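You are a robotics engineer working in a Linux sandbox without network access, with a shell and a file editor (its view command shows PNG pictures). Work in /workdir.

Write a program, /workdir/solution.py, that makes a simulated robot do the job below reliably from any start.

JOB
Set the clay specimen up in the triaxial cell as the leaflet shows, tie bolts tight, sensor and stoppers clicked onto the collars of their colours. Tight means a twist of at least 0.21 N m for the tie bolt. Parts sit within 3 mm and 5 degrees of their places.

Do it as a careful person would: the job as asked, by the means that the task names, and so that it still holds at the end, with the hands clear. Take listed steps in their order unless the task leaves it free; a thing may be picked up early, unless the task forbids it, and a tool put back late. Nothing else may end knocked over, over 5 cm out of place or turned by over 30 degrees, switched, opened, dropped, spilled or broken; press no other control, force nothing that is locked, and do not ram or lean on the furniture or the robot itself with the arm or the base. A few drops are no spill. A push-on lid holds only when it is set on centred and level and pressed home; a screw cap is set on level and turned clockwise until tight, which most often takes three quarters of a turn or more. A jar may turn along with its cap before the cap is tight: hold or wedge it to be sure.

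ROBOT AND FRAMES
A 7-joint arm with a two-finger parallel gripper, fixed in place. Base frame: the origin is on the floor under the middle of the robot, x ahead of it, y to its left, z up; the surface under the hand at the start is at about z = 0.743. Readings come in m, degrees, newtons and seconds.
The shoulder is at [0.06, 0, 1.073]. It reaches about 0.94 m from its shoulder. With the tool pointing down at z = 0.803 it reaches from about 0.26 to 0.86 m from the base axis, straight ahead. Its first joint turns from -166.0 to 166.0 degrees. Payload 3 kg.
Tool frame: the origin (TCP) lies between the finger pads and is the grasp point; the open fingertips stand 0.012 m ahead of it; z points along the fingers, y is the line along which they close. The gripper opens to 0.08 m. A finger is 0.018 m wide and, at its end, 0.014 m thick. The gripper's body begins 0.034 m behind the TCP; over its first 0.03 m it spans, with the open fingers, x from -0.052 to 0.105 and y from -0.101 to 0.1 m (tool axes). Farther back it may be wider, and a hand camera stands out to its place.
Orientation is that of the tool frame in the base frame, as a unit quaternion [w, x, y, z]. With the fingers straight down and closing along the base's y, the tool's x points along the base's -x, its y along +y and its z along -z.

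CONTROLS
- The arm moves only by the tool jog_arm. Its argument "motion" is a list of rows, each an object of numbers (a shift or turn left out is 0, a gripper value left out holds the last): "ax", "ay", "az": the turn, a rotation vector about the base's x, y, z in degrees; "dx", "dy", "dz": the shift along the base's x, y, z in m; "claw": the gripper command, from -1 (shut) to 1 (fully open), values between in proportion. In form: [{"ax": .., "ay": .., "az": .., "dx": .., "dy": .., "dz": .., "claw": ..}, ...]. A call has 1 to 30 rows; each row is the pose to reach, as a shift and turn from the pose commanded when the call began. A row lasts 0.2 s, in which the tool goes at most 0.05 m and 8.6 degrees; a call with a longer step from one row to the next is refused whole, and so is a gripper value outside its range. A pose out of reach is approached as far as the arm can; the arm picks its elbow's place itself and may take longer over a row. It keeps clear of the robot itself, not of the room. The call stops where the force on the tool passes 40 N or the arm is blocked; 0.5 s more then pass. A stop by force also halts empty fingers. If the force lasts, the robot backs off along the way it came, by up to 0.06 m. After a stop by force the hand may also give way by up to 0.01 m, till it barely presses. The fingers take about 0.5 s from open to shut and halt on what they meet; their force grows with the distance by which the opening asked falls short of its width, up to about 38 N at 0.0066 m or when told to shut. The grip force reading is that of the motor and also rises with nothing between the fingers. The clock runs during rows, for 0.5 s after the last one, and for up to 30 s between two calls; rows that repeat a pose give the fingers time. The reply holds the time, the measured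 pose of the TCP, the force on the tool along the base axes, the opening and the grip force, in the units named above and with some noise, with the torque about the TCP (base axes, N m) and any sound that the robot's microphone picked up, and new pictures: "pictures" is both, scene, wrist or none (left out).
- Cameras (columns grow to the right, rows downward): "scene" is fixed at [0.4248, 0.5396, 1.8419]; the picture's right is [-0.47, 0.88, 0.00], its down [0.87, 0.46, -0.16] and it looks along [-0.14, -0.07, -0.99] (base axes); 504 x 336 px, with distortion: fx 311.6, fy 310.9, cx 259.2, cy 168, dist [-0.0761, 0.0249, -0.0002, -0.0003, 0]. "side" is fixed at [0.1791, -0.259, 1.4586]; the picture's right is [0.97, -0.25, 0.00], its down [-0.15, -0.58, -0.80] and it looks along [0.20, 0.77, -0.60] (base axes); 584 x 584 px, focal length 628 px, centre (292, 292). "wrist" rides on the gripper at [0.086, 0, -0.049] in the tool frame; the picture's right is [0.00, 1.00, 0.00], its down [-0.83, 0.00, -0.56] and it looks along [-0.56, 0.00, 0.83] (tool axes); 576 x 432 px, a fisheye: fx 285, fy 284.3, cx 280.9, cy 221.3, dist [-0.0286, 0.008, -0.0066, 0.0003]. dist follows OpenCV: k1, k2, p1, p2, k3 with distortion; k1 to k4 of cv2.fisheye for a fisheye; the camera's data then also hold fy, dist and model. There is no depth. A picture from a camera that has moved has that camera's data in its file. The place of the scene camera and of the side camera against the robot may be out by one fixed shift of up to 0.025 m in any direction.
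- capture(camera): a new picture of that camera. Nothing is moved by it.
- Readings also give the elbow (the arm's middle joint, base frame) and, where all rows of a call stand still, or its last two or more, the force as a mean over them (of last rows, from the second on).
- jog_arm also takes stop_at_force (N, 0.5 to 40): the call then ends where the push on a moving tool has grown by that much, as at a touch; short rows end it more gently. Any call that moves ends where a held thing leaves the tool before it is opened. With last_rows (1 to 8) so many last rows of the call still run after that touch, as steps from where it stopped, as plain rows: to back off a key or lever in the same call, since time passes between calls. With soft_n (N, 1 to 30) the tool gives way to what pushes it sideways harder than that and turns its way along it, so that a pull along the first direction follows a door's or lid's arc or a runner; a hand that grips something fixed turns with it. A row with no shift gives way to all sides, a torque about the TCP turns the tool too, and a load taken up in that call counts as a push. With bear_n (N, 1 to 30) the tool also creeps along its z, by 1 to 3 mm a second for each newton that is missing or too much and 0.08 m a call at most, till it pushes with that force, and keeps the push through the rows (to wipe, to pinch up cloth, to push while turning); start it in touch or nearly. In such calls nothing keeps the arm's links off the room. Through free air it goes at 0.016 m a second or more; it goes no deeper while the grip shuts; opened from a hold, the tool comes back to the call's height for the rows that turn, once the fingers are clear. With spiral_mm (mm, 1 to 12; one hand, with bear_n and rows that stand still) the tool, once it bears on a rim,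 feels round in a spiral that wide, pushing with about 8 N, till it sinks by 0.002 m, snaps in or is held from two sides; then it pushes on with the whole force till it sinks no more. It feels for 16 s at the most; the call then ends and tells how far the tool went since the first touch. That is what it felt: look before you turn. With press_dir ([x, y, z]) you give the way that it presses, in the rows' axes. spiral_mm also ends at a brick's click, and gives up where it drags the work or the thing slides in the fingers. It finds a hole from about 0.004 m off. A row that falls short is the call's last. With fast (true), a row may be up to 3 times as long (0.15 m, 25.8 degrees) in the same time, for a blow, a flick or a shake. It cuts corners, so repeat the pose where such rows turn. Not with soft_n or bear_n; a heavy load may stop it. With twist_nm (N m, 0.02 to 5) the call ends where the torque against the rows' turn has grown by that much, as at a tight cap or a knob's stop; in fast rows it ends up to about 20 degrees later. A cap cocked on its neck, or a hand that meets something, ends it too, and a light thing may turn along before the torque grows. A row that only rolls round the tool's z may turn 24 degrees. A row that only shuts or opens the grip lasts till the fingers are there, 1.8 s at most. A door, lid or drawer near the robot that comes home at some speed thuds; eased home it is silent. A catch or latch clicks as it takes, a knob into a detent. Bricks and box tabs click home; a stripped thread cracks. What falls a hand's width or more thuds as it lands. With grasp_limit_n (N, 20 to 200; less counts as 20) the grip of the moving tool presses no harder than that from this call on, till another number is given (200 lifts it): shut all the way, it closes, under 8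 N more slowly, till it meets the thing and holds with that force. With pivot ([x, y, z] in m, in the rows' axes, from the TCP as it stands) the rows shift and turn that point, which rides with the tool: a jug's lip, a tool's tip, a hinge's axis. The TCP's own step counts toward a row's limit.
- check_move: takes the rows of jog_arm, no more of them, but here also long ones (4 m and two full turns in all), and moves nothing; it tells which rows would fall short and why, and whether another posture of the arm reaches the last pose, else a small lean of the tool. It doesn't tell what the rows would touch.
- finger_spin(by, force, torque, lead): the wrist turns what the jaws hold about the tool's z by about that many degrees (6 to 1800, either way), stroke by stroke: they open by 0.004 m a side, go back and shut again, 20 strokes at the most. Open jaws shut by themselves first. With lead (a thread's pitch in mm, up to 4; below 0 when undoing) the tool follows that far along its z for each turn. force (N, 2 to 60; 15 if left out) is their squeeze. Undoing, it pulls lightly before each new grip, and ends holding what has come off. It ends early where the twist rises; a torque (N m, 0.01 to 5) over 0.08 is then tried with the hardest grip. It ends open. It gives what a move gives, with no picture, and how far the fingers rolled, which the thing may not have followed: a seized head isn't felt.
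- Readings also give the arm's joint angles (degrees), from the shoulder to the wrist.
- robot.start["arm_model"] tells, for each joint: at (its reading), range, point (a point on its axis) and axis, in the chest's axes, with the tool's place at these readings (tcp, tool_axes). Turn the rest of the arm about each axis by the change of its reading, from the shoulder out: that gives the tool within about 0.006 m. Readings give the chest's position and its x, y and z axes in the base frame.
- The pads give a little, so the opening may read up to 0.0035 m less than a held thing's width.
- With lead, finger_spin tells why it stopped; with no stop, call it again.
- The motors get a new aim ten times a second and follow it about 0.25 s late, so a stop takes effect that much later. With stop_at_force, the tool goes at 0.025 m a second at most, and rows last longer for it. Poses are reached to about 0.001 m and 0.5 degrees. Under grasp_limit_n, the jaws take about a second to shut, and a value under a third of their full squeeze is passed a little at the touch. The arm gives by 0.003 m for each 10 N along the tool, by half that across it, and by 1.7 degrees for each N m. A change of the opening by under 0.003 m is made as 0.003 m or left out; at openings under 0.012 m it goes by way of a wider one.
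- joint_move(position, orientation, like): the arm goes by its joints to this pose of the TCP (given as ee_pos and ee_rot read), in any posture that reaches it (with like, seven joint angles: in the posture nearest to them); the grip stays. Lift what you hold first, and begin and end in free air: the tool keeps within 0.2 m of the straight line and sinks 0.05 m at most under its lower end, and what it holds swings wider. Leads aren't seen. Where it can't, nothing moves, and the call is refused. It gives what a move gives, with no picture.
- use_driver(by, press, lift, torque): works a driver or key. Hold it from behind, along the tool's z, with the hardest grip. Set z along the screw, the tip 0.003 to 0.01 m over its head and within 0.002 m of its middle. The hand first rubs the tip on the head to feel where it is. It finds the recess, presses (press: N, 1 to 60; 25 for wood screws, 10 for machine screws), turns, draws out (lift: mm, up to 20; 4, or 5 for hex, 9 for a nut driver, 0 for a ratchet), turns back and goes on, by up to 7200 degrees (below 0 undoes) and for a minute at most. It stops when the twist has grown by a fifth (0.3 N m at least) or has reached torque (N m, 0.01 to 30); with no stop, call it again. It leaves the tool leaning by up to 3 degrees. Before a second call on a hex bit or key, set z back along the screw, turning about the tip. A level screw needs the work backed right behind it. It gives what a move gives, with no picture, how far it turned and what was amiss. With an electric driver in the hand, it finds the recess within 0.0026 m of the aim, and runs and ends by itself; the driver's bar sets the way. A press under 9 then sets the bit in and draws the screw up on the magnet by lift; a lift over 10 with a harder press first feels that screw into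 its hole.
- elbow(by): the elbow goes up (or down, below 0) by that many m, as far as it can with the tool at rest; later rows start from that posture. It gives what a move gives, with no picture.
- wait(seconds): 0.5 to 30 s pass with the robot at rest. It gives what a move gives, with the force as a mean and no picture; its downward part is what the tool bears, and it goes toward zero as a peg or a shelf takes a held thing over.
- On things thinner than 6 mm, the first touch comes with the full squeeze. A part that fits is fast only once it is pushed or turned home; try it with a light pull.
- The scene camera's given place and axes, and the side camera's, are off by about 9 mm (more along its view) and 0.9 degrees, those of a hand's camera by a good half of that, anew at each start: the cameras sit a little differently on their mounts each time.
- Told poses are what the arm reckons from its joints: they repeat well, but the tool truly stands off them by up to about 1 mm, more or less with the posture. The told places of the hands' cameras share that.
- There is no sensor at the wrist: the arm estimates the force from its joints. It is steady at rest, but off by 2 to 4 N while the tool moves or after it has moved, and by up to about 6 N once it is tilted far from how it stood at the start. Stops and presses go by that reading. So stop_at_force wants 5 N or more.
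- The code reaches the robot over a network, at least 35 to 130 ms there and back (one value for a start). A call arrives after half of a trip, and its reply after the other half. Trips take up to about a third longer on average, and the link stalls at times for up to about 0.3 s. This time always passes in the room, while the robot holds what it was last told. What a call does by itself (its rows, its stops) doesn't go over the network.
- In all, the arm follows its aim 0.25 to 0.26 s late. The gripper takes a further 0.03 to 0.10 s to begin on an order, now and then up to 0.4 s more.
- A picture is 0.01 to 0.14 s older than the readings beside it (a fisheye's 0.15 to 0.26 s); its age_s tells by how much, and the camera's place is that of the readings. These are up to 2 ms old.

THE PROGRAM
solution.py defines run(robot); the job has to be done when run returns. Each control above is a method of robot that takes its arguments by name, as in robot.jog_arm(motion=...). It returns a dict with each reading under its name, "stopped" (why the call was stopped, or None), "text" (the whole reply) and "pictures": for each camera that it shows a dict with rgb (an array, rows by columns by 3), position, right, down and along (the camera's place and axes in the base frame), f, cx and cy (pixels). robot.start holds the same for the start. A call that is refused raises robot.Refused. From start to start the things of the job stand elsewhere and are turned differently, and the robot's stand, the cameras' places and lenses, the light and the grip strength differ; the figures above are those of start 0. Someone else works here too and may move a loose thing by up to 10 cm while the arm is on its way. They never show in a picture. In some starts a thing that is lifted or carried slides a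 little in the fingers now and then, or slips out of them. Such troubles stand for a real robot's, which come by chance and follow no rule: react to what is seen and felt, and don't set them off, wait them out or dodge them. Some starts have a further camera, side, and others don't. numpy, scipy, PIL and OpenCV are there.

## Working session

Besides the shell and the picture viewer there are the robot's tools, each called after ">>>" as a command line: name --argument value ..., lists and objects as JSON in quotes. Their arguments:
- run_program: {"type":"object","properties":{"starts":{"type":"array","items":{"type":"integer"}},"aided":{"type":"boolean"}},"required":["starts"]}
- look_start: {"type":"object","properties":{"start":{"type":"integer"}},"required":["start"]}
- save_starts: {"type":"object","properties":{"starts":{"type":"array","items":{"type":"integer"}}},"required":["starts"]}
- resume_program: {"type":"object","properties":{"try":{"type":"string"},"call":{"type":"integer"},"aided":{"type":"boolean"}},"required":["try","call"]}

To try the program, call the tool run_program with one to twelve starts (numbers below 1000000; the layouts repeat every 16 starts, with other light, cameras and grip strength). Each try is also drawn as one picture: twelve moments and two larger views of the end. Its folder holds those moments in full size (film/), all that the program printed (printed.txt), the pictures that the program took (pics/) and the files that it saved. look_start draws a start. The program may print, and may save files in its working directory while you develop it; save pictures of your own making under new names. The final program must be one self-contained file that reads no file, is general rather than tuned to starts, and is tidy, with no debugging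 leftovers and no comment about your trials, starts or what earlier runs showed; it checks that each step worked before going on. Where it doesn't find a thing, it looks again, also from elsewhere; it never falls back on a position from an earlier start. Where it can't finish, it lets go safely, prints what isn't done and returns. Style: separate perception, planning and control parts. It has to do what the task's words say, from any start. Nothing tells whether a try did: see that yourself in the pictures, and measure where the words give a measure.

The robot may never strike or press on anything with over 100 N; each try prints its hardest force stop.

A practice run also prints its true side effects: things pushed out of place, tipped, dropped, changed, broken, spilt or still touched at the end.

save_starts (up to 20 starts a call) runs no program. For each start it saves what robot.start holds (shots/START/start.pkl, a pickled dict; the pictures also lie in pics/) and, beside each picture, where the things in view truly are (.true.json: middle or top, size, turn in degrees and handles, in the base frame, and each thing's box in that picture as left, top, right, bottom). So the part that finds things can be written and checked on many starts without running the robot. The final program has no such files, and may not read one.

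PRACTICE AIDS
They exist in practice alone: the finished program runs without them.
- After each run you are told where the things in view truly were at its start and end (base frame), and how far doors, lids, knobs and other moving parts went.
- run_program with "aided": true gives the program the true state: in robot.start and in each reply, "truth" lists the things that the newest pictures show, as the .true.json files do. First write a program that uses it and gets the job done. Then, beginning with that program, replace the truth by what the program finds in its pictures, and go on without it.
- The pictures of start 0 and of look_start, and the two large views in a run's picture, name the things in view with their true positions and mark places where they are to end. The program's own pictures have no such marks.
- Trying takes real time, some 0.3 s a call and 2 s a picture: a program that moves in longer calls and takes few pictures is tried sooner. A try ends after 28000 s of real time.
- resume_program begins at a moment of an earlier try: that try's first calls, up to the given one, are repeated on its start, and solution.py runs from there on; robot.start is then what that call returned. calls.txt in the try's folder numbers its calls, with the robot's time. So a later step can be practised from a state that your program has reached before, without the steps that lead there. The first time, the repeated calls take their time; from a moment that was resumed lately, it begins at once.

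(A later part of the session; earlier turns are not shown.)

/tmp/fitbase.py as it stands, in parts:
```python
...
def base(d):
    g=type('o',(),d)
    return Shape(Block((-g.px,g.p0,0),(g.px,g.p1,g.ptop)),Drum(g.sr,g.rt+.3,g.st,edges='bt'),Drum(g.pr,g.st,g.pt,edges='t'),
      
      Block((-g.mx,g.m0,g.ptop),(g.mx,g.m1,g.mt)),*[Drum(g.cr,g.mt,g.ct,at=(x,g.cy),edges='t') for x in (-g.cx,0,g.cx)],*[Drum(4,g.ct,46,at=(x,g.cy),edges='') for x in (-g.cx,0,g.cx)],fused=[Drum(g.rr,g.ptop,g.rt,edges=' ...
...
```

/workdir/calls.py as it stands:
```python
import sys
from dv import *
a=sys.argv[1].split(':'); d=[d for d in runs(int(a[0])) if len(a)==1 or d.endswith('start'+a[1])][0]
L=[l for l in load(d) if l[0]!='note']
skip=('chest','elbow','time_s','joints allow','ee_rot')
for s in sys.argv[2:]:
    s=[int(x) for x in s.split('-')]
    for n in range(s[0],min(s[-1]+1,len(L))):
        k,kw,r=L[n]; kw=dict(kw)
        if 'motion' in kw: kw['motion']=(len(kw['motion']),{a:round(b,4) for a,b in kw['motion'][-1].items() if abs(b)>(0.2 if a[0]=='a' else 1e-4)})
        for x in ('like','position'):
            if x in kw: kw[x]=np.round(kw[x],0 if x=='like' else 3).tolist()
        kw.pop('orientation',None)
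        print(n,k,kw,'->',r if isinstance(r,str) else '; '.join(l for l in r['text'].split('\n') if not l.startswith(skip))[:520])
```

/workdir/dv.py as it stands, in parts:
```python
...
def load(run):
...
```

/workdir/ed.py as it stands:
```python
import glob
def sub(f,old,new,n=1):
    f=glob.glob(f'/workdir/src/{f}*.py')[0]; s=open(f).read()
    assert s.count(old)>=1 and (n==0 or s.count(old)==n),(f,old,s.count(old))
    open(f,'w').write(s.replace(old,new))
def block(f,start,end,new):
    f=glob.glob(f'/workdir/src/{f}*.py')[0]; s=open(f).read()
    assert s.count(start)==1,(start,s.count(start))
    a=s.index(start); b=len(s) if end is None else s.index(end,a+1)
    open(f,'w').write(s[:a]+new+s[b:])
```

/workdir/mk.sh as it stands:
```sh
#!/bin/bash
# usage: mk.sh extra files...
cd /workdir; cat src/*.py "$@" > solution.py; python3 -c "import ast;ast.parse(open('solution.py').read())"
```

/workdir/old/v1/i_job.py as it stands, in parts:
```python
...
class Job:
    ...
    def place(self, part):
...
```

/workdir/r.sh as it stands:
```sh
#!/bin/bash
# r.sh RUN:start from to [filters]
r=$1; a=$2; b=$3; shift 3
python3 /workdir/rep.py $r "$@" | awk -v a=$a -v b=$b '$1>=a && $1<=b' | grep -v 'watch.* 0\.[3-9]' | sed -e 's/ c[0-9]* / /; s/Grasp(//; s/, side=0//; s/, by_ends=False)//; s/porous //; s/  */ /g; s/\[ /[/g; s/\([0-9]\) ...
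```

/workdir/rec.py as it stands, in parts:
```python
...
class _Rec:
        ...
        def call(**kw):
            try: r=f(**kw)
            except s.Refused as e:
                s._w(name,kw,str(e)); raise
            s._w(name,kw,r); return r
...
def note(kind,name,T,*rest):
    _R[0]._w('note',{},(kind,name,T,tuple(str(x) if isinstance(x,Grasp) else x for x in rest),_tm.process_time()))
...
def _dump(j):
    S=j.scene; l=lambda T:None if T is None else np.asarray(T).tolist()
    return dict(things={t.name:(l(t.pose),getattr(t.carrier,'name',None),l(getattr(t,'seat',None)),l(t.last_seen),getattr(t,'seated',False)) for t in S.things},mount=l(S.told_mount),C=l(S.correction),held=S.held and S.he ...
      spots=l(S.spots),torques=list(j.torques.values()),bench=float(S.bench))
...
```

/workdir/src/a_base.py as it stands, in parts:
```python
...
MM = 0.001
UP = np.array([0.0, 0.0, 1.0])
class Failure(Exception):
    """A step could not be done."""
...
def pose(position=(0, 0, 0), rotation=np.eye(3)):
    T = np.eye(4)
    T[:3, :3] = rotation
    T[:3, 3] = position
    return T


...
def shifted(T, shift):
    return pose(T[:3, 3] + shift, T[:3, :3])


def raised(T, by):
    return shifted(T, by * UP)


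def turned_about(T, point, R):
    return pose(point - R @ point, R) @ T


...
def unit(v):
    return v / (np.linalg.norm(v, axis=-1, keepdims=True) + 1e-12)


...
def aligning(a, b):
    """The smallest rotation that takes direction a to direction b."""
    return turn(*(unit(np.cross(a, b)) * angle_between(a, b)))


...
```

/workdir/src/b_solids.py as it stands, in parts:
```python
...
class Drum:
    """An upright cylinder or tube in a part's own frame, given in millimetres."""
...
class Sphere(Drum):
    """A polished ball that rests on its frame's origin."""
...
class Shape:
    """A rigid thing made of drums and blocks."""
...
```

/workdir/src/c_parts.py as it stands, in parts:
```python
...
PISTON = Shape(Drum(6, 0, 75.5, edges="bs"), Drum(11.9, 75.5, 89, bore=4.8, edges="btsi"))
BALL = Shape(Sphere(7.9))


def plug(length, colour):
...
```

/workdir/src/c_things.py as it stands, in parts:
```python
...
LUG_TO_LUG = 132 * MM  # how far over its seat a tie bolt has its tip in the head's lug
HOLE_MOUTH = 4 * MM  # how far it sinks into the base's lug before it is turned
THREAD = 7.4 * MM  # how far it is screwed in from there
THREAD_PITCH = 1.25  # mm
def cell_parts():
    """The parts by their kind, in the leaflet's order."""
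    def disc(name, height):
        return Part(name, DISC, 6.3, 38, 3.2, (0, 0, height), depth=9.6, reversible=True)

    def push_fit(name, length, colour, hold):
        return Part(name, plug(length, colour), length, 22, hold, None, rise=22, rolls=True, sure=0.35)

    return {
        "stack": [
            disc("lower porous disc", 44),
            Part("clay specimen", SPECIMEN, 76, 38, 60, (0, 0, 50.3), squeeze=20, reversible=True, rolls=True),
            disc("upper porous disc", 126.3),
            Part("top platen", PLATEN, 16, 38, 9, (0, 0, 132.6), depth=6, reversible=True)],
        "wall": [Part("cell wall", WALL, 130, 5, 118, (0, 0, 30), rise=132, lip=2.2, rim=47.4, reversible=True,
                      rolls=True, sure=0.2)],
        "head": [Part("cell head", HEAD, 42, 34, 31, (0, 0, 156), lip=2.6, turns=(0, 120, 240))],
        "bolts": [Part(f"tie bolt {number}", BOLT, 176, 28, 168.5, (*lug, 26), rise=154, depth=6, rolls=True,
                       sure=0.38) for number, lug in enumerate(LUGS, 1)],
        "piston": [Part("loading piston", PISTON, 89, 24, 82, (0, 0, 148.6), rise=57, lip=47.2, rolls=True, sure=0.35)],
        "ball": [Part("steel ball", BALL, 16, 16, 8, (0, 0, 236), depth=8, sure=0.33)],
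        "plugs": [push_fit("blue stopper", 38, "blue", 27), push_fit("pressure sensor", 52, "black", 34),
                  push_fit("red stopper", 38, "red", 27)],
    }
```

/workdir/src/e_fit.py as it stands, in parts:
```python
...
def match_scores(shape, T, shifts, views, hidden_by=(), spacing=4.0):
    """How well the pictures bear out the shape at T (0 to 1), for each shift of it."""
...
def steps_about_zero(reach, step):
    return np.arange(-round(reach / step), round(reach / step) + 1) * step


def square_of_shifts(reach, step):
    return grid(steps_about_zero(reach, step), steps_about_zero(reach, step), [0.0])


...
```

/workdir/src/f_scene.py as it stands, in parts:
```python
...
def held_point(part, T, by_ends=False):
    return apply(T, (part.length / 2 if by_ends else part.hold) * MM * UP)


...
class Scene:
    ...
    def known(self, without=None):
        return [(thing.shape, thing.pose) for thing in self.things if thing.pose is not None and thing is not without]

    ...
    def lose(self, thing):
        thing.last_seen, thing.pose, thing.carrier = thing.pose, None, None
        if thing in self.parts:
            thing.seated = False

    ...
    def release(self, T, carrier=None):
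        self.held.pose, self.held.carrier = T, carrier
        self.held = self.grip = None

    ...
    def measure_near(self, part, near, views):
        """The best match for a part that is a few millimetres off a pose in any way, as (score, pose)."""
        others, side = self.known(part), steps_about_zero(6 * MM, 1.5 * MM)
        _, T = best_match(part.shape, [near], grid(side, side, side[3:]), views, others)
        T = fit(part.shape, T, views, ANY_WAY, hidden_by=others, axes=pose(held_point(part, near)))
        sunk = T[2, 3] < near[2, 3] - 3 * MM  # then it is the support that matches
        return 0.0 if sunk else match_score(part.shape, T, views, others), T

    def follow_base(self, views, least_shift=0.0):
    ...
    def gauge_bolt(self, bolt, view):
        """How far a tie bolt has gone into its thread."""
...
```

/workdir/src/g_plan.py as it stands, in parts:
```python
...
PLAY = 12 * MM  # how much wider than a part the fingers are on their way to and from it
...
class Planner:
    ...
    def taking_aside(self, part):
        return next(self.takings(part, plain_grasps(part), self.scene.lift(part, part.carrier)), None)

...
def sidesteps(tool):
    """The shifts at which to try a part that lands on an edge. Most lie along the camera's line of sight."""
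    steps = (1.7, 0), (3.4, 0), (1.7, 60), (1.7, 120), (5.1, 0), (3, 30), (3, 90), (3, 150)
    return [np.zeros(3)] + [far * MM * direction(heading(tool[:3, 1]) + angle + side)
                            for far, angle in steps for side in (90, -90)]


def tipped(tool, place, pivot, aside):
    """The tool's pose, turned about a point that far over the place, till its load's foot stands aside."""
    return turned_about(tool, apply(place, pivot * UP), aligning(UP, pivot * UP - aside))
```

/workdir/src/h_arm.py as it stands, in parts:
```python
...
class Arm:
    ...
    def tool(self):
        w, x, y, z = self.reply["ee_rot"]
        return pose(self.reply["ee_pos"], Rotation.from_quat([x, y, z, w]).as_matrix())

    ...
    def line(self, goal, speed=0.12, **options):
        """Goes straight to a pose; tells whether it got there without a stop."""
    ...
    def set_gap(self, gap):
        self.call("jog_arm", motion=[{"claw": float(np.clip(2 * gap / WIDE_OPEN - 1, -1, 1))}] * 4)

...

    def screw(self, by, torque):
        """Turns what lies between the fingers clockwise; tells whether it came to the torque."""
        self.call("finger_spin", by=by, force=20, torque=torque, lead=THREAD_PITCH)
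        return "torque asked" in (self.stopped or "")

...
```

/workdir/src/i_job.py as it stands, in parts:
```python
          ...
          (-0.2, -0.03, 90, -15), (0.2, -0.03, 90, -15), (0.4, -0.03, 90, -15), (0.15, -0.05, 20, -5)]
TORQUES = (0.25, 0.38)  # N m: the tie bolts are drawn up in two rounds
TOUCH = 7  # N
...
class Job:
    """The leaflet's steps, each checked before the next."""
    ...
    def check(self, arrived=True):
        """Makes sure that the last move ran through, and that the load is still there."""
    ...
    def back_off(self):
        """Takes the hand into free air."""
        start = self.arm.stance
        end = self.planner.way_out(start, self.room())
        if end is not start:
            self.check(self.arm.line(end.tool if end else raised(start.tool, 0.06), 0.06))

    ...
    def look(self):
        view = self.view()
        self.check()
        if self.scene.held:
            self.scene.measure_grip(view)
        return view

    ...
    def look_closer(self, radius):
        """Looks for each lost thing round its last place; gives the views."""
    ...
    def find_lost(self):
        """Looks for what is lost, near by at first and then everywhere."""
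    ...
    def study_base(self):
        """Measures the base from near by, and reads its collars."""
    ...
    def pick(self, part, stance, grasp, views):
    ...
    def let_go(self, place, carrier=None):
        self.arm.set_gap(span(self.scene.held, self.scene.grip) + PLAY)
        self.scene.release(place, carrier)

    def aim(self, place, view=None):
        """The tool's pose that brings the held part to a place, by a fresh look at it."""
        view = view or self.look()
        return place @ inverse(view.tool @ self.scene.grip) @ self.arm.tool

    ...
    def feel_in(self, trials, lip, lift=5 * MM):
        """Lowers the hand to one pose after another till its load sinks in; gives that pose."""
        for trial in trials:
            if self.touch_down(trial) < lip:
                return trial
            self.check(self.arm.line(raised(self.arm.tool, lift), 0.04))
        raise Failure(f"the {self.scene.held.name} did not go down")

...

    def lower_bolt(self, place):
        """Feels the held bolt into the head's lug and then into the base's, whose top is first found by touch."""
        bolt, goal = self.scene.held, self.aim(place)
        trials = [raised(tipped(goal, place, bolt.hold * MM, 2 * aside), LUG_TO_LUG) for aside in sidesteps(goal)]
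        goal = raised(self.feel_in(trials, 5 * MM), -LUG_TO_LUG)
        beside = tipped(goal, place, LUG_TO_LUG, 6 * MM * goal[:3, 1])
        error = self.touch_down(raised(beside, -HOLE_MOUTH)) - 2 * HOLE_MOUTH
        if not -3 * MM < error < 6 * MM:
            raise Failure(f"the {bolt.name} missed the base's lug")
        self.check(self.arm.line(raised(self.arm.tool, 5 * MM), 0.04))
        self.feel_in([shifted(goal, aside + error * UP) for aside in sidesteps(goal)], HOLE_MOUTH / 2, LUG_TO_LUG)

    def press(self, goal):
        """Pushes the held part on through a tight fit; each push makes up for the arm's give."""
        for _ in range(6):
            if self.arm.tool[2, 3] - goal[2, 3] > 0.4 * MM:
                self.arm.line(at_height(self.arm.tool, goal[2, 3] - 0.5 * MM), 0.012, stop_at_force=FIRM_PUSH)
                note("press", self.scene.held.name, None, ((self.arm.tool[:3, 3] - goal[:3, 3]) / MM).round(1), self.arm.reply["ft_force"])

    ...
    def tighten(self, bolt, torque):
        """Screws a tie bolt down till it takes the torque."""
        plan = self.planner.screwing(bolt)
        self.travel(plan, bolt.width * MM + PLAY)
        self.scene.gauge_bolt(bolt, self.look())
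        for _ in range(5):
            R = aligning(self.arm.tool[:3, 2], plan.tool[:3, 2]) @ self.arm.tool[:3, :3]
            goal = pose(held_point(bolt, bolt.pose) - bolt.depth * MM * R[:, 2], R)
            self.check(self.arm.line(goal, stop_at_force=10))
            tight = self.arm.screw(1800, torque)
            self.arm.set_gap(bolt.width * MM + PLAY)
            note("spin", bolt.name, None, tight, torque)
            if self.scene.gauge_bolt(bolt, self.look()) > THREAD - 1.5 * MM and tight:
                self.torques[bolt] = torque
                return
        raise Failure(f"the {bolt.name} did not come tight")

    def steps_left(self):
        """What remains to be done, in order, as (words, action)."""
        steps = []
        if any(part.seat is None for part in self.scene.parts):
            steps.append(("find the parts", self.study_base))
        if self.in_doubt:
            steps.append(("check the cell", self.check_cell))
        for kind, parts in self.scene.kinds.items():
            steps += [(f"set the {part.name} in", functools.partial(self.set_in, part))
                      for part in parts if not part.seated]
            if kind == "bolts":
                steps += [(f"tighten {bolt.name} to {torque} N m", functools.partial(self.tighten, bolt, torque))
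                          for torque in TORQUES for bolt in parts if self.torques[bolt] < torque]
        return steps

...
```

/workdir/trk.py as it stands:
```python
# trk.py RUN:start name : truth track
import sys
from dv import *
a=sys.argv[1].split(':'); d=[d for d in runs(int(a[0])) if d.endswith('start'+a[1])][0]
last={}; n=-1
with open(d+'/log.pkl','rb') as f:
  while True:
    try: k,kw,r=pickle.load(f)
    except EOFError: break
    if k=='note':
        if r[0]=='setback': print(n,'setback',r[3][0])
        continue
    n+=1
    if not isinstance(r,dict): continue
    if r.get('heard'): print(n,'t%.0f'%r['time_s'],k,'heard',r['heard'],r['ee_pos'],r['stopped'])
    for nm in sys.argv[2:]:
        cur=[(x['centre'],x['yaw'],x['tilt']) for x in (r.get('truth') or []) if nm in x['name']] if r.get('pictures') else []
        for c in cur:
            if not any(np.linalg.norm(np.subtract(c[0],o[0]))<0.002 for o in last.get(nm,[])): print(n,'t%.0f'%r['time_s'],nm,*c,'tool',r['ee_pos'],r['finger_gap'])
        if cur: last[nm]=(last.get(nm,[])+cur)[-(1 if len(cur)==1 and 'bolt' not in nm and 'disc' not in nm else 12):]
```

```bash
cd /workdir && ./r.sh 22:11 660 920 | grep -v ' grip \| down \| base \|watch' | grep 'sensor\|setback' | head -50; python3 trk.py 22:11 sensor blue | awk '$1>660 && $1<905' | cut -c1-140 | head -50
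```

```text
676 t1962 setback set the blue stopper in the blue stopper slipped out of the fingers
838 t2206 step set the pressure sensor in 
842 t2212 pick pressure sensor yaw=113.04162727992374, pitch=0 [22 33 0 131 -0 17 -91]
845 t2216 confirm pressure sensor err [1.2 -0.9 -0.1] tilt 90.0/90 0.765
847 t2220 confirm pressure sensor err [1.3 -0.9 -0.2] tilt 90.0/90 0.722
849 t2222 gap pressure sensor 0.0207 34.3
850 t2223 in hand pressure sensor err [0.7 -1.2 -0.2] tilt 90.0/90 -1 moved [-0.1 -0.1 -0 ] 0.0
852 t2225 in hand pressure sensor err [1.3 -1.3 0 ] tilt 90.0/90 0.715 moved [0 0 0] 0.1
852 t2225 set pressure sensor None
852 t2225 park pressure sensor [0.41 0.23 0.74] [33 27 -0 143 -0 9 -167]
855 t2234 in hand pressure sensor err [1.3 -0.5 -0.6] tilt 90.2/90 0.822 moved [0 -0.1 0.1] 0.1
857 t2237 in hand pressure sensor err [1.6 -0.4 -0.3] tilt 90.2/90 0.785 moved [0 -0.1 -0 ] 0.0
859 t2239 in hand pressure sensor err [1.5 -0.5 -0.1] tilt 89.7/90 0.767 moved [-0 -0 0] 0.0
862 t2244 step set the pressure sensor in 
866 t2254 pick pressure sensor yaw=20.0, pitch=-48 [30 45 -0 105 7 78 5]
870 t2260 confirm pressure sensor err [0.5 1 -0.1] tilt 90.0/90 0.766
872 t2264 confirm pressure sensor err [0.6 0.9 -0.2] tilt 90.0/90 0.695
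874 t2266 gap pressure sensor 0.0211 35.3
875 t2267 in hand pressure sensor err [0.6 -0.2 -0.2] tilt 90.0/90 -1 moved [-0.2 0.3 -0 ] 0.5
877 t2269 in hand pressure sensor err [-0.2 0.1 -0.5] tilt 90.0/90 0.681 moved [0 0 -0.7] 0.3
877 t2269 set pressure sensor [58 28 -0 126 142 18 -156]
879 t2273 setback set the pressure sensor in the pressure sensor slipped out of the fingers
887 t2286 likeliest pressure sensor err [1.2 1.2 0 ] tilt 0.0/180 0.548 0.251 moved [-40.5 8.2 -10.9] 90.0
887 t2286 search pressure sensor err [1.2 1.2 0 ] tilt 0.0/180 0.548 None [0.55]
892 t2296 step set the pressure sensor in 
894 t2303 pick pressure sensor yaw=195, pitch=10 [31 24 0 138 6 27 -169]
897 t2307 confirm pressure sensor err [1.2 0.3 0.1] tilt 0.0/180 0.59
899 t2311 confirm pressure sensor err [1.1 0.1 0.1] tilt 0.0/180 0.682
901 t2314 gap pressure sensor 0.0211 35.2
902 t2315 in hand pressure sensor err [0.9 -0 0.1] tilt 0.2/180 -1 moved [-0.1 -0.2 -0 ] 0.0
904 t2317 in hand pressure sensor err [0.7 0 0.5] tilt 0.1/180 0.649 moved [-0 0 -0.2] 0.2
904 t2317 set pressure sensor [64 27 -7 132 -8 12 36]
908 t2326 in hand pressure sensor err [1.2 0.6 0.5] tilt 1.0/180 0.62 moved [-0 0 0.3] 0.7
910 t2330 in hand pressure sensor err [1.2 1 -0.5] tilt 0.9/179 0.526 moved [0.1 -0.1 -0.3] 0.8
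912 t2332 in hand pressure sensor err [0.8 0.7 -0.7] tilt 0.6/180 0.489 moved [0.1 -0.1 -0.1] 0.5
916 t2337 in hand pressure sensor err [1.4 1.3 -0.7] tilt 0.0/180 0.489 moved [0 -0 0] 0.1
673 t1955 blue [0.4, 0.34, 0.756] -65.0 90 tool [0.3914, 0.3353, 0.761] 0.0211
676 setback the blue stopper slipped out of the fingers
683 t1972 blue [0.353, 0.321, 0.741] 45.0 90 tool [0.3657, 0.3615, 0.9164] 0.08
751 t2080 blue [0.353, 0.322, 0.757] 44.0 90 tool [0.354, 0.3217, 0.7592] 0.0378
757 t2092 blue [0.226, 0.699, 0.776] 91.0 90 tool [0.2268, 0.6998, 0.7786] 0.0378
759 t2094 blue [0.226, 0.699, 0.76] 90.0 90 tool [0.227, 0.6998, 0.7623] 0.0378
761 t2095 blue [0.226, 0.7, 0.754] 90.0 90 tool [0.2265, 0.7005, 0.7562] 0.0378
768 t2107 blue [0.225, 0.696, 0.741] 89.0 90 tool [0.2763, 0.6938, 0.9113] 0.08
779 t2122 blue [0.225, 0.695, 0.756] 90.0 90 tool [0.2157, 0.6954, 0.7611] 0.0211
784 t2131 blue [0.338, 0.509, 0.823] -100.0 6 tool [0.3328, 0.5026, 0.832] 0.0211
786 t2133 blue [0.339, 0.508, 0.808] -100.0 6 tool [0.333, 0.5022, 0.8163] 0.0211
801 t2156 blue [0.336, 0.507, 0.822] -104.0 3 tool [0.3328, 0.5032, 0.8334] 0.0211
803 t2159 blue [0.336, 0.508, 0.804] -104.0 3 tool [0.3324, 0.504, 0.8152] 0.0211
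805 t2161 blue [0.337, 0.507, 0.799] -104.0 3 tool [0.3329, 0.5033, 0.8103] 0.0211
829 t2192 jog_arm heard snap [0.3337, 0.5017, 0.7918] None
836 t2202 blue [0.338, 0.506, 0.781] -104.0 0 tool [0.3055, 0.5228, 0.9261] 0.08
852 t2226 sensor [0.535, 0.203, 0.756] 28.0 90 tool [0.5395, 0.1946, 0.759] 0.0207
855 t2235 sensor [0.432, 0.238, 0.777] 60.0 90 tool [0.4408, 0.2403, 0.7793] 0.0207
857 t2237 sensor [0.432, 0.238, 0.759] 60.0 90 tool [0.4408, 0.2405, 0.7616] 0.0207
859 t2239 sensor [0.432, 0.238, 0.753] 141.0 90 tool [0.4409, 0.2406, 0.7559] 0.0207
866 t2254 sensor [0.431, 0.24, 0.741] 110.0 90 tool [0.3848, 0.2268, 0.9112] 0.08
877 t2269 sensor [0.432, 0.241, 0.756] 110.0 90 tool [0.4416, 0.2445, 0.7607] 0.0211
879 setback the pressure sensor slipped out of the fingers
883 t2280 sensor [0.441, 0.235, 0.756] 41.0 180 tool [0.372, 0.1696, 0.9161] 0.08
904 t2317 sensor [0.441, 0.235, 0.77] 41.0 180 tool [0.4428, 0.2356, 0.7815] 0.0211
```

```bash
cd /workdir && python3 calls.py 22:11 673-676 | cut -c1-420 | sed 's/wrist_torque[^;]*;//; s/joint angles[^;]*//'; python3 calls.py 22:11 877-879 | cut -c1-520 | sed 's/wrist_torque[^;]*;//; s/joint angles[^;]*//'; python3 trk.py 22:15 specimen | head -14 | cut -c1-150; python3 trk.py 20:6 wall | head -12 | cut -c1-150; ./r.sh 22:6 120 140 'in hand' down gap
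```

```text
673 jog_arm {'motion': (2, {}), 'pictures': 'wrist'} -> ee_pos: [0.3914, 0.3353, 0.761]; ft_force: [4.4, -1.1, -1.2]; mean force: [4.33, -1.13, -1.17];  finger_gap: 0.0211; gripper_force: 35.1; 
674 jog_arm {'motion': (2, {'dz': 0.02})} -> ee_pos: [0.3912, 0.3356, 0.7813]; ft_force: [1.4, -2.1, -0.7];  finger_gap: 0.0211; gripper_force: 34.6; 
675 joint_move {'position': [0.391, 0.336, 0.85], 'like': [49.0, 11.0, -2.0, 146.0, -143.0, 27.0, -18.0]} -> ee_pos: [0.3917, 0.3351, 0.8498]; ft_force: [2.4, -1.5, -2.2];  finger_gap: 0.0211; gripper_force: 35.4; 
676 joint_move {'position': [0.341, 0.385, 0.84], 'like': [76.0, 14.0, -21.0, 142.0, -132.0, 22.0, -110.0]} -> ee_pos: [0.3478, 0.3781, 0.8396]; ft_force: [2.1, -2.1, 1.3];  finger_gap: 0.0; gripper_force: 26.5; ; stopped: the held thing left the tool; the commanded pose is now the measured one
877 jog_arm {'motion': (2, {}), 'pictures': 'wrist'} -> ee_pos: [0.4416, 0.2445, 0.7607]; ft_force: [1.2, -0.5, -0.5]; mean force: [1.12, -0.46, -0.47];  finger_gap: 0.0211; gripper_force: 34.5; 
878 jog_arm {'motion': (2, {'dz': 0.02})} -> ee_pos: [0.4412, 0.2442, 0.781]; ft_force: [0.1, -1.3, 1.5];  finger_gap: 0.0211; gripper_force: 34.6; 
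879 joint_move {'position': [0.391, 0.212, 0.85], 'like': [28.0, 24.0, 1.0, 122.0, 7.0, 81.0, 5.0]} -> ee_pos: [0.4031, 0.2191, 0.8391]; ft_force: [-1.0, 0.3, 2.6];  finger_gap: 0.0; gripper_force: 27.6; ; stopped: the held thing left the tool; the commanded pose is now the measured one
0 t0 specimen [0.286, 0.407, 0.768] 177.0 0 tool [0.4469, 0.1065, 1.0489] 0.0799
119 t270 specimen [0.285, 0.407, 0.783] 177.0 0 tool [0.2859, 0.4077, 0.8072] 0.038
120 setback the clay specimen slipped out of the fingers
124 t279 specimen [0.287, 0.407, 0.768] 177.0 0 tool [0.3081, 0.3815, 0.9105] 0.0799
146 t314 specimen [0.287, 0.407, 0.783] 177.0 0 tool [0.2869, 0.4075, 0.8071] 0.038
150 t321 specimen [0.422, 0.547, 0.851] -74.0 0 tool [0.4219, 0.5473, 0.8746] 0.038
152 t324 specimen [0.421, 0.547, 0.834] -73.0 0 tool [0.4212, 0.5472, 0.8574] 0.038
154 t326 specimen [0.422, 0.548, 0.828] -72.0 0 tool [0.4222, 0.548, 0.851] 0.038
161 t340 specimen [0.421, 0.547, 0.82] -71.0 0 tool [0.4137, 0.5522, 0.9399] 0.0799
583 t1765 jog_arm heard snap [0.3034, 0.5253, 0.7904] None
637 t1853 jog_arm heard snap [0.3363, 0.4827, 0.7982] None
654 setback the red stopper had left its place
699 t1955 jog_arm heard snap [0.3682, 0.4428, 0.7893] None
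0 t0 wall [0.925, 0.02, 0.814] 49.0 0 tool [0.2227, -0.3273, 1.1328] 0.08
67 setback the blue stopper had left its place
197 t378 wall [0.925, 0.021, 0.828] 50.0 1 tool [0.9022, 0.0626, 0.8859] 0.0058
203 t390 wall [0.641, -0.251, 0.976] 168.0 0 tool [0.6176, -0.2901, 1.0328] 0.0058
203 setback the red stopper had left its place
208 t399 wall [0.477, -0.214, 0.91] 61.0 25 tool [0.4648, -0.1631, 0.9622] 0.0058
211 t405 wall [0.399, -0.145, 0.945] 7.0 24 tool [0.4334, -0.1054, 0.9968] 0.0058
213 t410 wall [0.456, -0.074, 0.922] -62.0 34 tool [0.5059, -0.1003, 0.9688] 0.0058
216 t416 wall [0.534, -0.242, 1.034] -7.0 41 tool [0.59, -0.2207, 1.0773] 0.0058
218 t422 wall [0.585, -0.384, 0.998] 89.0 22 tool [0.5508, -0.3469, 1.0504] 0.0058
221 t428 wall [0.591, -0.156, 1.003] 45.0 24 tool [0.5942, -0.1035, 1.055] 0.0058
224 t434 wall [0.721, 0.114, 1.024] -9.0 34 tool [0.7723, 0.1387, 1.0717] 0.0058
127 t264 gap clay specimen 0.0376 18.9
128 t265 in hand clay specimen err [1.2 -0.8 0.5] tilt 0.3/0 -1 moved [0.3 0.4 -0.1] 0.0
130 t267 in hand clay specimen err [1.2 -0.5 0.2] tilt 1.0/1 0.894 moved [-1.1 -0.3 -16.2] 0.9
134 t277 in hand clay specimen err [0.5 1.1 0.2] tilt 0.3/1 0.866 moved [0.1 0.1 0 ] 0.1
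136 t279 in hand clay specimen err [0.5 1.1 0.3] tilt 0.3/1 0.856 moved [-0 0.1 -0.1] 0.1
138 t282 in hand clay specimen err [0.2 0.9 0.4] tilt 0.4/1 0.85 moved [-0.1 0.1 -0.1] 0.0
140 t285 down clay specimen [-0.3 0.3 0.6] False [-1.1, 0.7, 2.9]
```

```bash
cd /workdir && cat > /tmp/e4.py <<'EOF'
import sys; sys.path.insert(0,'/workdir')
from ed import *
block('i_','    def lower_bolt(self','    def press(self','''    def lower_bolt(self, place):
        """Feels the held bolt's tip into the head's lug, and through that into the base's."""
        goal, knob = self.aim(place), held_point(self.scene.held, place)
        swung = [turned_about(goal, knob, aligning(UP, knob - place[:3, 3] - 2 * aside)) for aside in sidesteps(goal)]
        entry = self.feel_in([raised(trial, LUG_TO_LUG) for trial in swung], 5 * MM)
        return self.feel_in([shifted(entry, aside - LUG_TO_LUG * UP) for aside in sidesteps(goal)],
                            self.scene.held.lip * MM, LUG_TO_LUG)

''')
block('g_','def tipped(',None,'')
block('c_things','HOLE_MOUTH =','THREAD = 7.4','')
sub('c_things','how far it is screwed in from there','how far it is screwed in from its seat')
sub('c_things','rise=154, ','rise=154, lip=2.6, ')
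sub('c_parts','BALL = Shape(Sphere(7.9))\n','BALL = Shape(Sphere(7.9))\nDIMPLE = Shape(Drum(4.8, 0, 1.6, edges="t"))  # what the ball rests in, in the ball\'s frame\n')
sub('f_','''        others, side = self.known(part), steps_about_zero(6 * MM, 1.5 * MM)
''','''        others, side = self.known(part), steps_about_zero(6 * MM, 1.5 * MM)
        if part.shape is BALL:  # it rests in the dimple and hides it, or it has rolled off
            shifts = square_of_shifts(1.5 * MM, 0.5 * MM)
            score = match_scores(BALL, near, shifts, views, others).max()
            return score * (score > match_scores(DIMPLE, near, shifts, views).max()), near
''')
sub('i_','TORQUES = (0.25, 0.38)  # N m: the tie bolts are drawn up in two rounds',
 'TIGHT_ENOUGH = 0.25  # N m\nTORQUES = (0.08, TIGHT_ENOUGH, 0.38)  # the tie bolts are drawn up in rounds, so that the head stays level')
block('i_','        for _ in range(5):\n            R = aligning','    def steps_left','''        drag = 0.0  # of a bolt that binds on its way down
        for _ in range(8):
            R = aligning(self.arm.tool[:3, 2], plan.tool[:3, 2]) @ self.arm.tool[:3, :3]
            goal = pose(held_point(bolt, bolt.pose) - bolt.depth * MM * R[:, 2], R)
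            self.check(self.arm.line(goal, stop_at_force=10))
            taken = self.arm.screw(min(torque + drag, TORQUES[-1]), 60 if self.torques[bolt] else 20)
            self.arm.set_gap(bolt.width * MM + PLAY)
            note("spin", bolt.name, None, taken, torque)
            down = self.scene.gauge_bolt(bolt, self.look()) > THREAD - 1.8 * MM
            if down and (taken or self.torques[bolt] >= TIGHT_ENOUGH):
                self.torques[bolt] = torque
                return
            drag += 0.05 * taken
        raise Failure(f"the {bolt.name} did not come tight")

''')
sub('h_','def screw(self, by, torque):','def screw(self, torque, squeeze):')
sub('h_','by=by, force=20,','by=1800, force=squeeze,')
EOF
python3 /tmp/e4.py && ./mk.sh rec.py && python3 /tmp/lint.py; ./r.sh 22:12 170 215 | grep -v ' grip \|base' | head -30; python3 trk.py 22:12 wall | head -5; grep -ho 'stopped: [^;]*' runs/01[2-9]*/calls.txt 2>/dev/null | sort | uniq -c | head; cat > /tmp/t11.py <<'EOF'
import pickle,glob,collections
C=collections.Counter()
for d in sorted(glob.glob('/workdir/runs/01[2-5]*/log.pkl')):
    f=open(d,'rb')
    while True:
        try: k,kw,r=pickle.load(f)
        except Exception: break
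        if k=='finger_spin' and isinstance(r,dict): C[kw.get('torque'),kw.get('force'),r['stopped']]+=1
print(C)
EOF
python3 /tmp/t11.py
```

```text
undefined STATE 2216
171 t378 likeliest cell wall err [-0.3 0.2 -0 ] tilt 0.0/0 0.364 0.118 moved [-176.3 -3.5 -10.5] 0.0
171 t378 search cell wall err [-0.3 0.2 -0 ] tilt 0.0/0 0.364 None [0.36]
175 t386 seat upper disc err [-0.6 -0.1 -1.3] tilt 0.5/0 0.793 [-0.3 1 0.3] 0.512
175 t386 step set the top platen in 
177 t391 pick cell wall yaw=45, pitch=0, side=1 [96 34 -0 101 0 45 51]
180 t395 confirm cell wall err [-0.8 0.1 -0.2] tilt 0.0/0 0.302
180 t395 watch cell wall 0.298
182 t399 confirm cell wall err [-0.6 0.1 -0.5] tilt 0.0/0 0.372
184 t402 gap cell wall 0.0057 19.4
185 t403 in hand cell wall err [-0.4 0.4 -0.6] tilt 0.0/0 -1 moved [-0.1 0.5 -0.1] 0.0
187 t405 in hand cell wall err [0.3 0.3 -1 ] tilt 0.5/1 0.402 moved [-0.3 0.3 -0.6] 0.1
187 t405 set top platen False
187 t405 park cell wall [-0.06 0.54 0.75] [98 16 0 131 0 33 -158]
190 t415 in hand cell wall err [-0.2 -0 -0.7] tilt 0.2/0 0.456 moved [0.3 -0 0 ] 0.1
192 t418 in hand cell wall err [0.2 0.3 -0.9] tilt 0.2/0 0.399 moved [0 0 0.1] 0.0
194 t421 in hand cell wall err [0.1 0.2 -1 ] tilt 0.2/0 0.401 moved [0 0 0] 0.0
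196 t425 down cell wall [-0.6 -0.1 -0.6] False [-1.2, 0.2, -1.5]
197 t427 step set the top platen in 
201 t439 pick top platen yaw=30, pitch=0 [92 54 -0 84 0 43 62]
204 t443 confirm top platen err [-0.1 0.1 -0.1] tilt 0.0/0 0.941
206 t446 confirm top platen err [-0 0.1 -0.2] tilt 0.0/0 0.886
208 t449 gap top platen 0.037 20
209 t450 in hand top platen err [0.2 -0 -0.2] tilt 0.3/0 -1 moved [-0.1 0.3 -0 ] 0.0
211 t452 in hand top platen err [0.1 -0.2 -0.6] tilt 0.6/0 0.889 moved [0 -0.1 -0.1] 0.9
211 t452 set top platen [76 19 1 122 1 39 3]
215 t458 in hand top platen err [0.1 -0.2 -0.1] tilt 0.3/1 0.776 moved [0 0 0.1] 0.3
0 t0 wall [0.016, 0.57, 0.811] 64.0 0 tool [0.22, 0.4256, 1.0874] 0.0799
156 t348 wall [0.026, 0.627, 0.811] 64.0 0 tool [0.0372, 0.7118, 0.8611] 0.0497
157 setback the arm was stopped: stopped in row 3: the force on the tool changed by as much as was asked; the commanded pose now lies on the row's line, as far along as the tool got
165 setback the cell wall had left its place
187 t405 wall [0.024, 0.626, 0.825] 64.0 1 tool [-0.0088, 0.659, 0.8811] 0.0057
Counter({(0.3, 20, None): 6, (0.3, 20, 'the twist at the wrist rose to the torque asked for'): 3})
```

```bash
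cd /workdir && sed -i 's/TORQUES = (0.08,/TORQUES = (0.1,/' src/i_job.py && cat > drop.py <<'EOF'

# ---- practice only: let parts fall, to see where they end and whether they are found again ----
def _drop(j,rng):
    part=j.scene.held; t=rng.uniform(0,1)
    if t>0.25:
        j.back_off()
        way=0.05*t*UP+0.04*t*unit((j.scene.base.pose-j.arm.tool)[:3,3]*(1,1,0))
    else: way=np.zeros(3)
    rows=[dict(zip(('dx','dy','dz'),(way*k/3).tolist())) for k in (1,2,3,4)]
    rows[1]['claw']=float(min(1,2*(j.arm.gap+0.012)/0.08-1))
    j.arm.call('jog_arm',motion=rows); j.arm.line(raised(j.arm.tool,0.03))
    note('drop',part.name,None,t)
    j.scene.release(j.arm.tool@j.scene.grip); j.scene.lose(part)
EOF
cat > exp5.py <<'EOF'
def _run(robot):
    j=Job(robot); S=j.scene; N={p.name:p for p in S.parts}; rng=np.random.default_rng(int(abs(robot.start['ee_pos'][0])*1e4))
    for _ in range(3):
        try: j.find_lost(); j.study_base(); break
        except Failure as f: print(f)
    for name in ['lower porous disc','upper porous disc','top platen','tie bolt 1','tie bolt 2','tie bolt 3','steel ball','loading piston','cell head','cell wall']:
        part=N[name]
        try:
            j.find_lost()
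            plan=j.planner.taking_aside(part)
            if not plan: continue
            j.pick(part,*plan,[]); j.look(); _drop(j,rng)
            note('step','find '+name,None,_dump(j))
            j.look_closer(0.2)
            note('step','found '+name,None,_dump(j))
        except Failure as f: print(name,f)
        if S.held: j.let_go(j.arm.tool@S.grip)
        for p in S.lost:
            print('lost',p.name); p.pose=raised(p.last_seen,-1); p.carrier=S.base
EOF
./mk.sh rec.py drop.py exp5.py
```

```text
(no output)
```

>>> run_program --starts '[0,1,3,5]' --aided true

```text
start 0: the program ran to its end; ended at 482 s after 243 calls; force stops 0; side effects: none; picture: runs/023_start0/film.png
truly, at the start (base frame, m): porous disc middle [0.556, 0.432, 0.768], turned 51.0 degrees; clay specimen middle [0.083, 0.642, 0.781], turned 117.0 degrees; porous disc middle [0.614, 0.384, 0.768], turned 51.0 degrees; top platen middle [0.005, 0.747, 0.751], turned 106.0 degrees; cell wall middle [0.208, 0.68, 0.808], turned -30.0 degrees; cell head middle [0.118, 0.816, 0.764], turned -39.0 degrees; loading piston middle [0.384, 0.214, 0.787], turned 72.0 degrees; steel ball middle [0.669, 0.34, 0.775], turned 51.0 degrees; tie bolt middle [0.617, 0.466, 0.841], turned 51.0 degrees; tie bolt middle [0.664, 0.428, 0.841], turned 51.0 degrees; tie bolt middle [0.71, 0.39, 0.841], turned 51.0 degrees; blue stopper middle [0.226, 0.442, 0.754], turned -19.0 degrees; pressure sensor middle [0.316, 0.36, 0.754], turned -45.0 degrees; red stopper middle [0.157, 0.548, 0.754], turned 16.0 degrees; cell base middle [0.35, 0.548, 0.766], turned -50.0 degrees
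truly, at the end (base frame, m): porous disc middle [0.556, 0.432, 0.768], turned 51.0 degrees; clay specimen middle [0.083, 0.642, 0.781], turned 117.0 degrees; porous disc middle [0.589, 0.399, 0.762], turned 50.0 degrees; top platen middle [-0.05, 0.769, 0.751], turned 108.0 degrees; cell wall middle [0.192, 0.678, 0.808], turned -31.0 degrees; cell head middle [0.123, 0.812, 0.764], turned -40.0 degrees; loading piston middle [0.384, 0.214, 0.787], turned 72.0 degrees; steel ball middle [0.636, 0.41, 0.761], turned 5.0 degrees; tie bolt middle [0.643, 0.345, 0.764], turned -156.0 degrees; tie bolt middle [0.617, 0.514, 0.752], turned -120.0 degrees; tie bolt middle [0.748, 0.269, 0.752], turned 122.0 degrees; blue stopper middle [0.226, 0.442, 0.754], turned -19.0 degrees; pressure sensor middle [0.316, 0.36, 0.754], turned -45.0 degrees; red stopper middle [0.157, 0.548, 0.754], turned 16.0 degrees; cell base middle [0.35, 0.548, 0.766], turned -50.0 degrees; leaflet middle [0.423, 0.813, 0.875], turned -47.0 degrees
top platen the top platen had left its place
lost top platen
real 430 cpu 115

start 1: the program ran to its end; ended at 454 s after 240 calls; force stops 0; side effects: none; picture: runs/023_start1/film.png
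truly, at the start (base frame, m): porous disc middle [0.746, -0.217, 0.757], turned -11.0 degrees; clay specimen middle [0.599, 0.224, 0.77], turned 172.0 degrees; porous disc middle [0.732, -0.29, 0.757], turned -11.0 degrees; top platen middle [0.844, 0.339, 0.74], turned -160.0 degrees; cell wall middle [0.784, 0.209, 0.797], turned 156.0 degrees; cell head middle [0.64, 0.355, 0.753], turned 91.0 degrees; loading piston middle [0.513, -0.183, 0.777], turned 55.0 degrees; steel ball middle [0.718, -0.359, 0.764], turned -11.0 degrees; tie bolt middle [0.805, -0.254, 0.83], turned -11.0 degrees; tie bolt middle [0.794, -0.313, 0.83], turned -11.0 degrees; tie bolt middle [0.782, -0.372, 0.83], turned -11.0 degrees; blue stopper middle [0.54, -0.006, 0.743], turned 63.0 degrees; pressure sensor middle [0.496, -0.266, 0.743], turned 0.0 degrees; red stopper middle [0.661, -0.172, 0.743], turned 151.0 degrees
truly, at the end (base frame, m): porous disc middle [0.747, -0.207, 0.757], turned -11.0 degrees; clay specimen middle [0.599, 0.224, 0.77], turned 172.0 degrees; porous disc middle [0.732, -0.268, 0.753], turned -10.0 degrees; top platen middle [0.844, 0.339, 0.74], turned -160.0 degrees; cell wall middle [0.782, 0.179, 0.797], turned 60.0 degrees; cell head middle [0.643, 0.343, 0.753], turned 91.0 degrees; loading piston middle [0.515, -0.18, 0.777], turned 55.0 degrees; steel ball middle [0.776, -0.245, 0.75], turned 4.0 degrees; tie bolt middle [0.889, -0.21, 0.765], turned -93.0 degrees; tie bolt middle [0.847, -0.395, 0.741], turned 11.0 degrees; tie bolt middle [0.868, -0.38, 0.741], turned -164.0 degrees; blue stopper middle [0.54, -0.006, 0.743], turned 63.0 degrees; pressure sensor middle [0.496, -0.266, 0.743], turned 0.0 degrees; red stopper middle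 [0.661, -0.172, 0.743], turned 151.0 degrees; cell base middle [0.713, 0.025, 0.755], turned -97.0 degrees; leaflet middle [0.962, 0.074, 0.865], turned -97.0 degrees
real 423 cpu 119

start 3: the program ran to its end; ended at 399 s after 205 calls; force stops 0; side effects: none; picture: runs/023_start3/film.png
truly, at the start (base frame, m): porous disc middle [0.565, 0.464, 0.771], turned 40.0 degrees; clay specimen middle [0.274, 0.433, 0.783], turned 114.0 degrees; porous disc middle [0.613, 0.407, 0.771], turned 40.0 degrees; top platen middle [0.203, 0.649, 0.753], turned -148.0 degrees; cell wall middle [0.265, 0.731, 0.81], turned -135.0 degrees; cell head middle [0.114, 0.84, 0.766], turned -143.0 degrees; loading piston middle [0.428, 0.413, 0.79], turned 75.0 degrees; steel ball middle [0.658, 0.353, 0.778], turned 40.0 degrees; tie bolt middle [0.631, 0.487, 0.844], turned 40.0 degrees; tie bolt middle [0.67, 0.441, 0.844], turned 40.0 degrees; tie bolt middle [0.708, 0.395, 0.844], turned 40.0 degrees; blue stopper middle [0.455, 0.342, 0.756], turned 55.0 degrees; pressure sensor middle [0.362, 0.311, 0.756], turned 167.0 degrees; red stopper middle [0.481, 0.204, 0.756], turned 83.0 degrees
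truly, at the end (base frame, m): porous disc middle [0.537, 0.451, 0.759], turned 35.0 degrees; clay specimen middle [0.274, 0.433, 0.783], turned 114.0 degrees; porous disc middle [0.59, 0.429, 0.759], turned 42.0 degrees; top platen middle [0.234, 0.608, 0.753], turned -147.0 degrees; cell wall middle [0.282, 0.704, 0.81], turned -137.0 degrees; cell head middle [0.125, 0.83, 0.766], turned -143.0 degrees; loading piston middle [0.428, 0.413, 0.79], turned 75.0 degrees; steel ball middle [0.658, 0.353, 0.778], turned 40.0 degrees; tie bolt middle [0.63, 0.49, 0.843], turned 39.0 degrees; tie bolt middle [0.585, 0.468, 0.759], turned 52.0 degrees; tie bolt middle [0.708, 0.395, 0.844], turned 40.0 degrees; blue stopper middle [0.455, 0.342, 0.756], turned 55.0 degrees; pressure sensor middle [0.362, 0.311, 0.756], turned 167.0 degrees; red stopper middle [0.481, 0.204, 0.756], turned 83.0 degrees; cell base middle [0.362, 0.569, 0.768], turned -47.0 degrees; leaflet middle [0.472, 0.781, 0.878], turned -48.0 degrees
top platen the arm was stopped: stopped in row 4: the force on the tool changed by as much as was asked; the commanded pose now lies on the row's line, as far along as the tool got
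tie bolt 3 the tie bolt 1 had left its place
lost tie bolt 1
steel ball the lower porous disc had left its place
lost lower porous disc
loading piston the top platen had left its place
lost top platen
real 363 cpu 94

start 5: the program ran to its end; ended at 494 s after 264 calls; force stops 0; side effects: none; picture: runs/023_start5/film.png
truly, at the start (base frame, m): porous disc middle [0.45, 0.587, 0.763], turned 60.0 degrees; clay specimen middle [-0.117, 0.62, 0.775], turned -64.0 degrees; porous disc middle [0.515, 0.55, 0.763], turned 60.0 degrees; top platen middle [0.007, 0.563, 0.745], turned 133.0 degrees; cell wall middle [0.117, 0.748, 0.802], turned 145.0 degrees; cell head middle [-0.046, 0.772, 0.758], turned -50.0 degrees; loading piston middle [0.253, 0.366, 0.782], turned 62.0 degrees; steel ball middle [0.576, 0.515, 0.77], turned 60.0 degrees; tie bolt middle [0.504, 0.631, 0.836], turned 60.0 degrees; tie bolt middle [0.556, 0.601, 0.836], turned 60.0 degrees; tie bolt middle [0.608, 0.572, 0.836], turned 60.0 degrees; blue stopper middle [0.47, 0.344, 0.748], turned 55.0 degrees; pressure sensor middle [0.182, 0.475, 0.748], turned -158.0 degrees; red stopper middle [0.405, 0.484, 0.748], turned -100.0 degrees; cell base middle [0.222, 0.626, 0.76], turned -32.0 degrees; parts holder middle [0.538, 0.569, 0.76], turned -30.0 degrees
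truly, at the end (base frame, m): porous disc middle [0.424, 0.595, 0.757], turned 61.0 degrees; clay specimen middle [-0.117, 0.62, 0.775], turned -64.0 degrees; porous disc middle [0.496, 0.56, 0.758], turned 61.0 degrees; top platen middle [0.018, 0.569, 0.745], turned 132.0 degrees; cell wall middle [0.137, 0.743, 0.802], turned 167.0 degrees; cell head middle [-0.044, 0.773, 0.758], turned -50.0 degrees; loading piston middle [0.253, 0.372, 0.782], turned 62.0 degrees; steel ball middle [0.555, 0.526, 0.755], turned 61.0 degrees; tie bolt middle [0.507, 0.63, 0.836], turned 60.0 degrees; tie bolt middle [0.554, 0.603, 0.836], turned 61.0 degrees; tie bolt middle [0.599, 0.663, 0.771], turned -46.0 degrees; blue stopper middle [0.47, 0.344, 0.748], turned 55.0 degrees; pressure sensor middle [0.182, 0.475, 0.748], turned -158.0 degrees; red stopper middle [0.405, 0.484, 0.748], turned -100.0 degrees; cell base middle [0.222, 0.626, 0.76], turned -32.0 degrees; leaflet middle [0.267, 0.87, 0.87], turned -31.0 degrees
real 414 cpu 96
```

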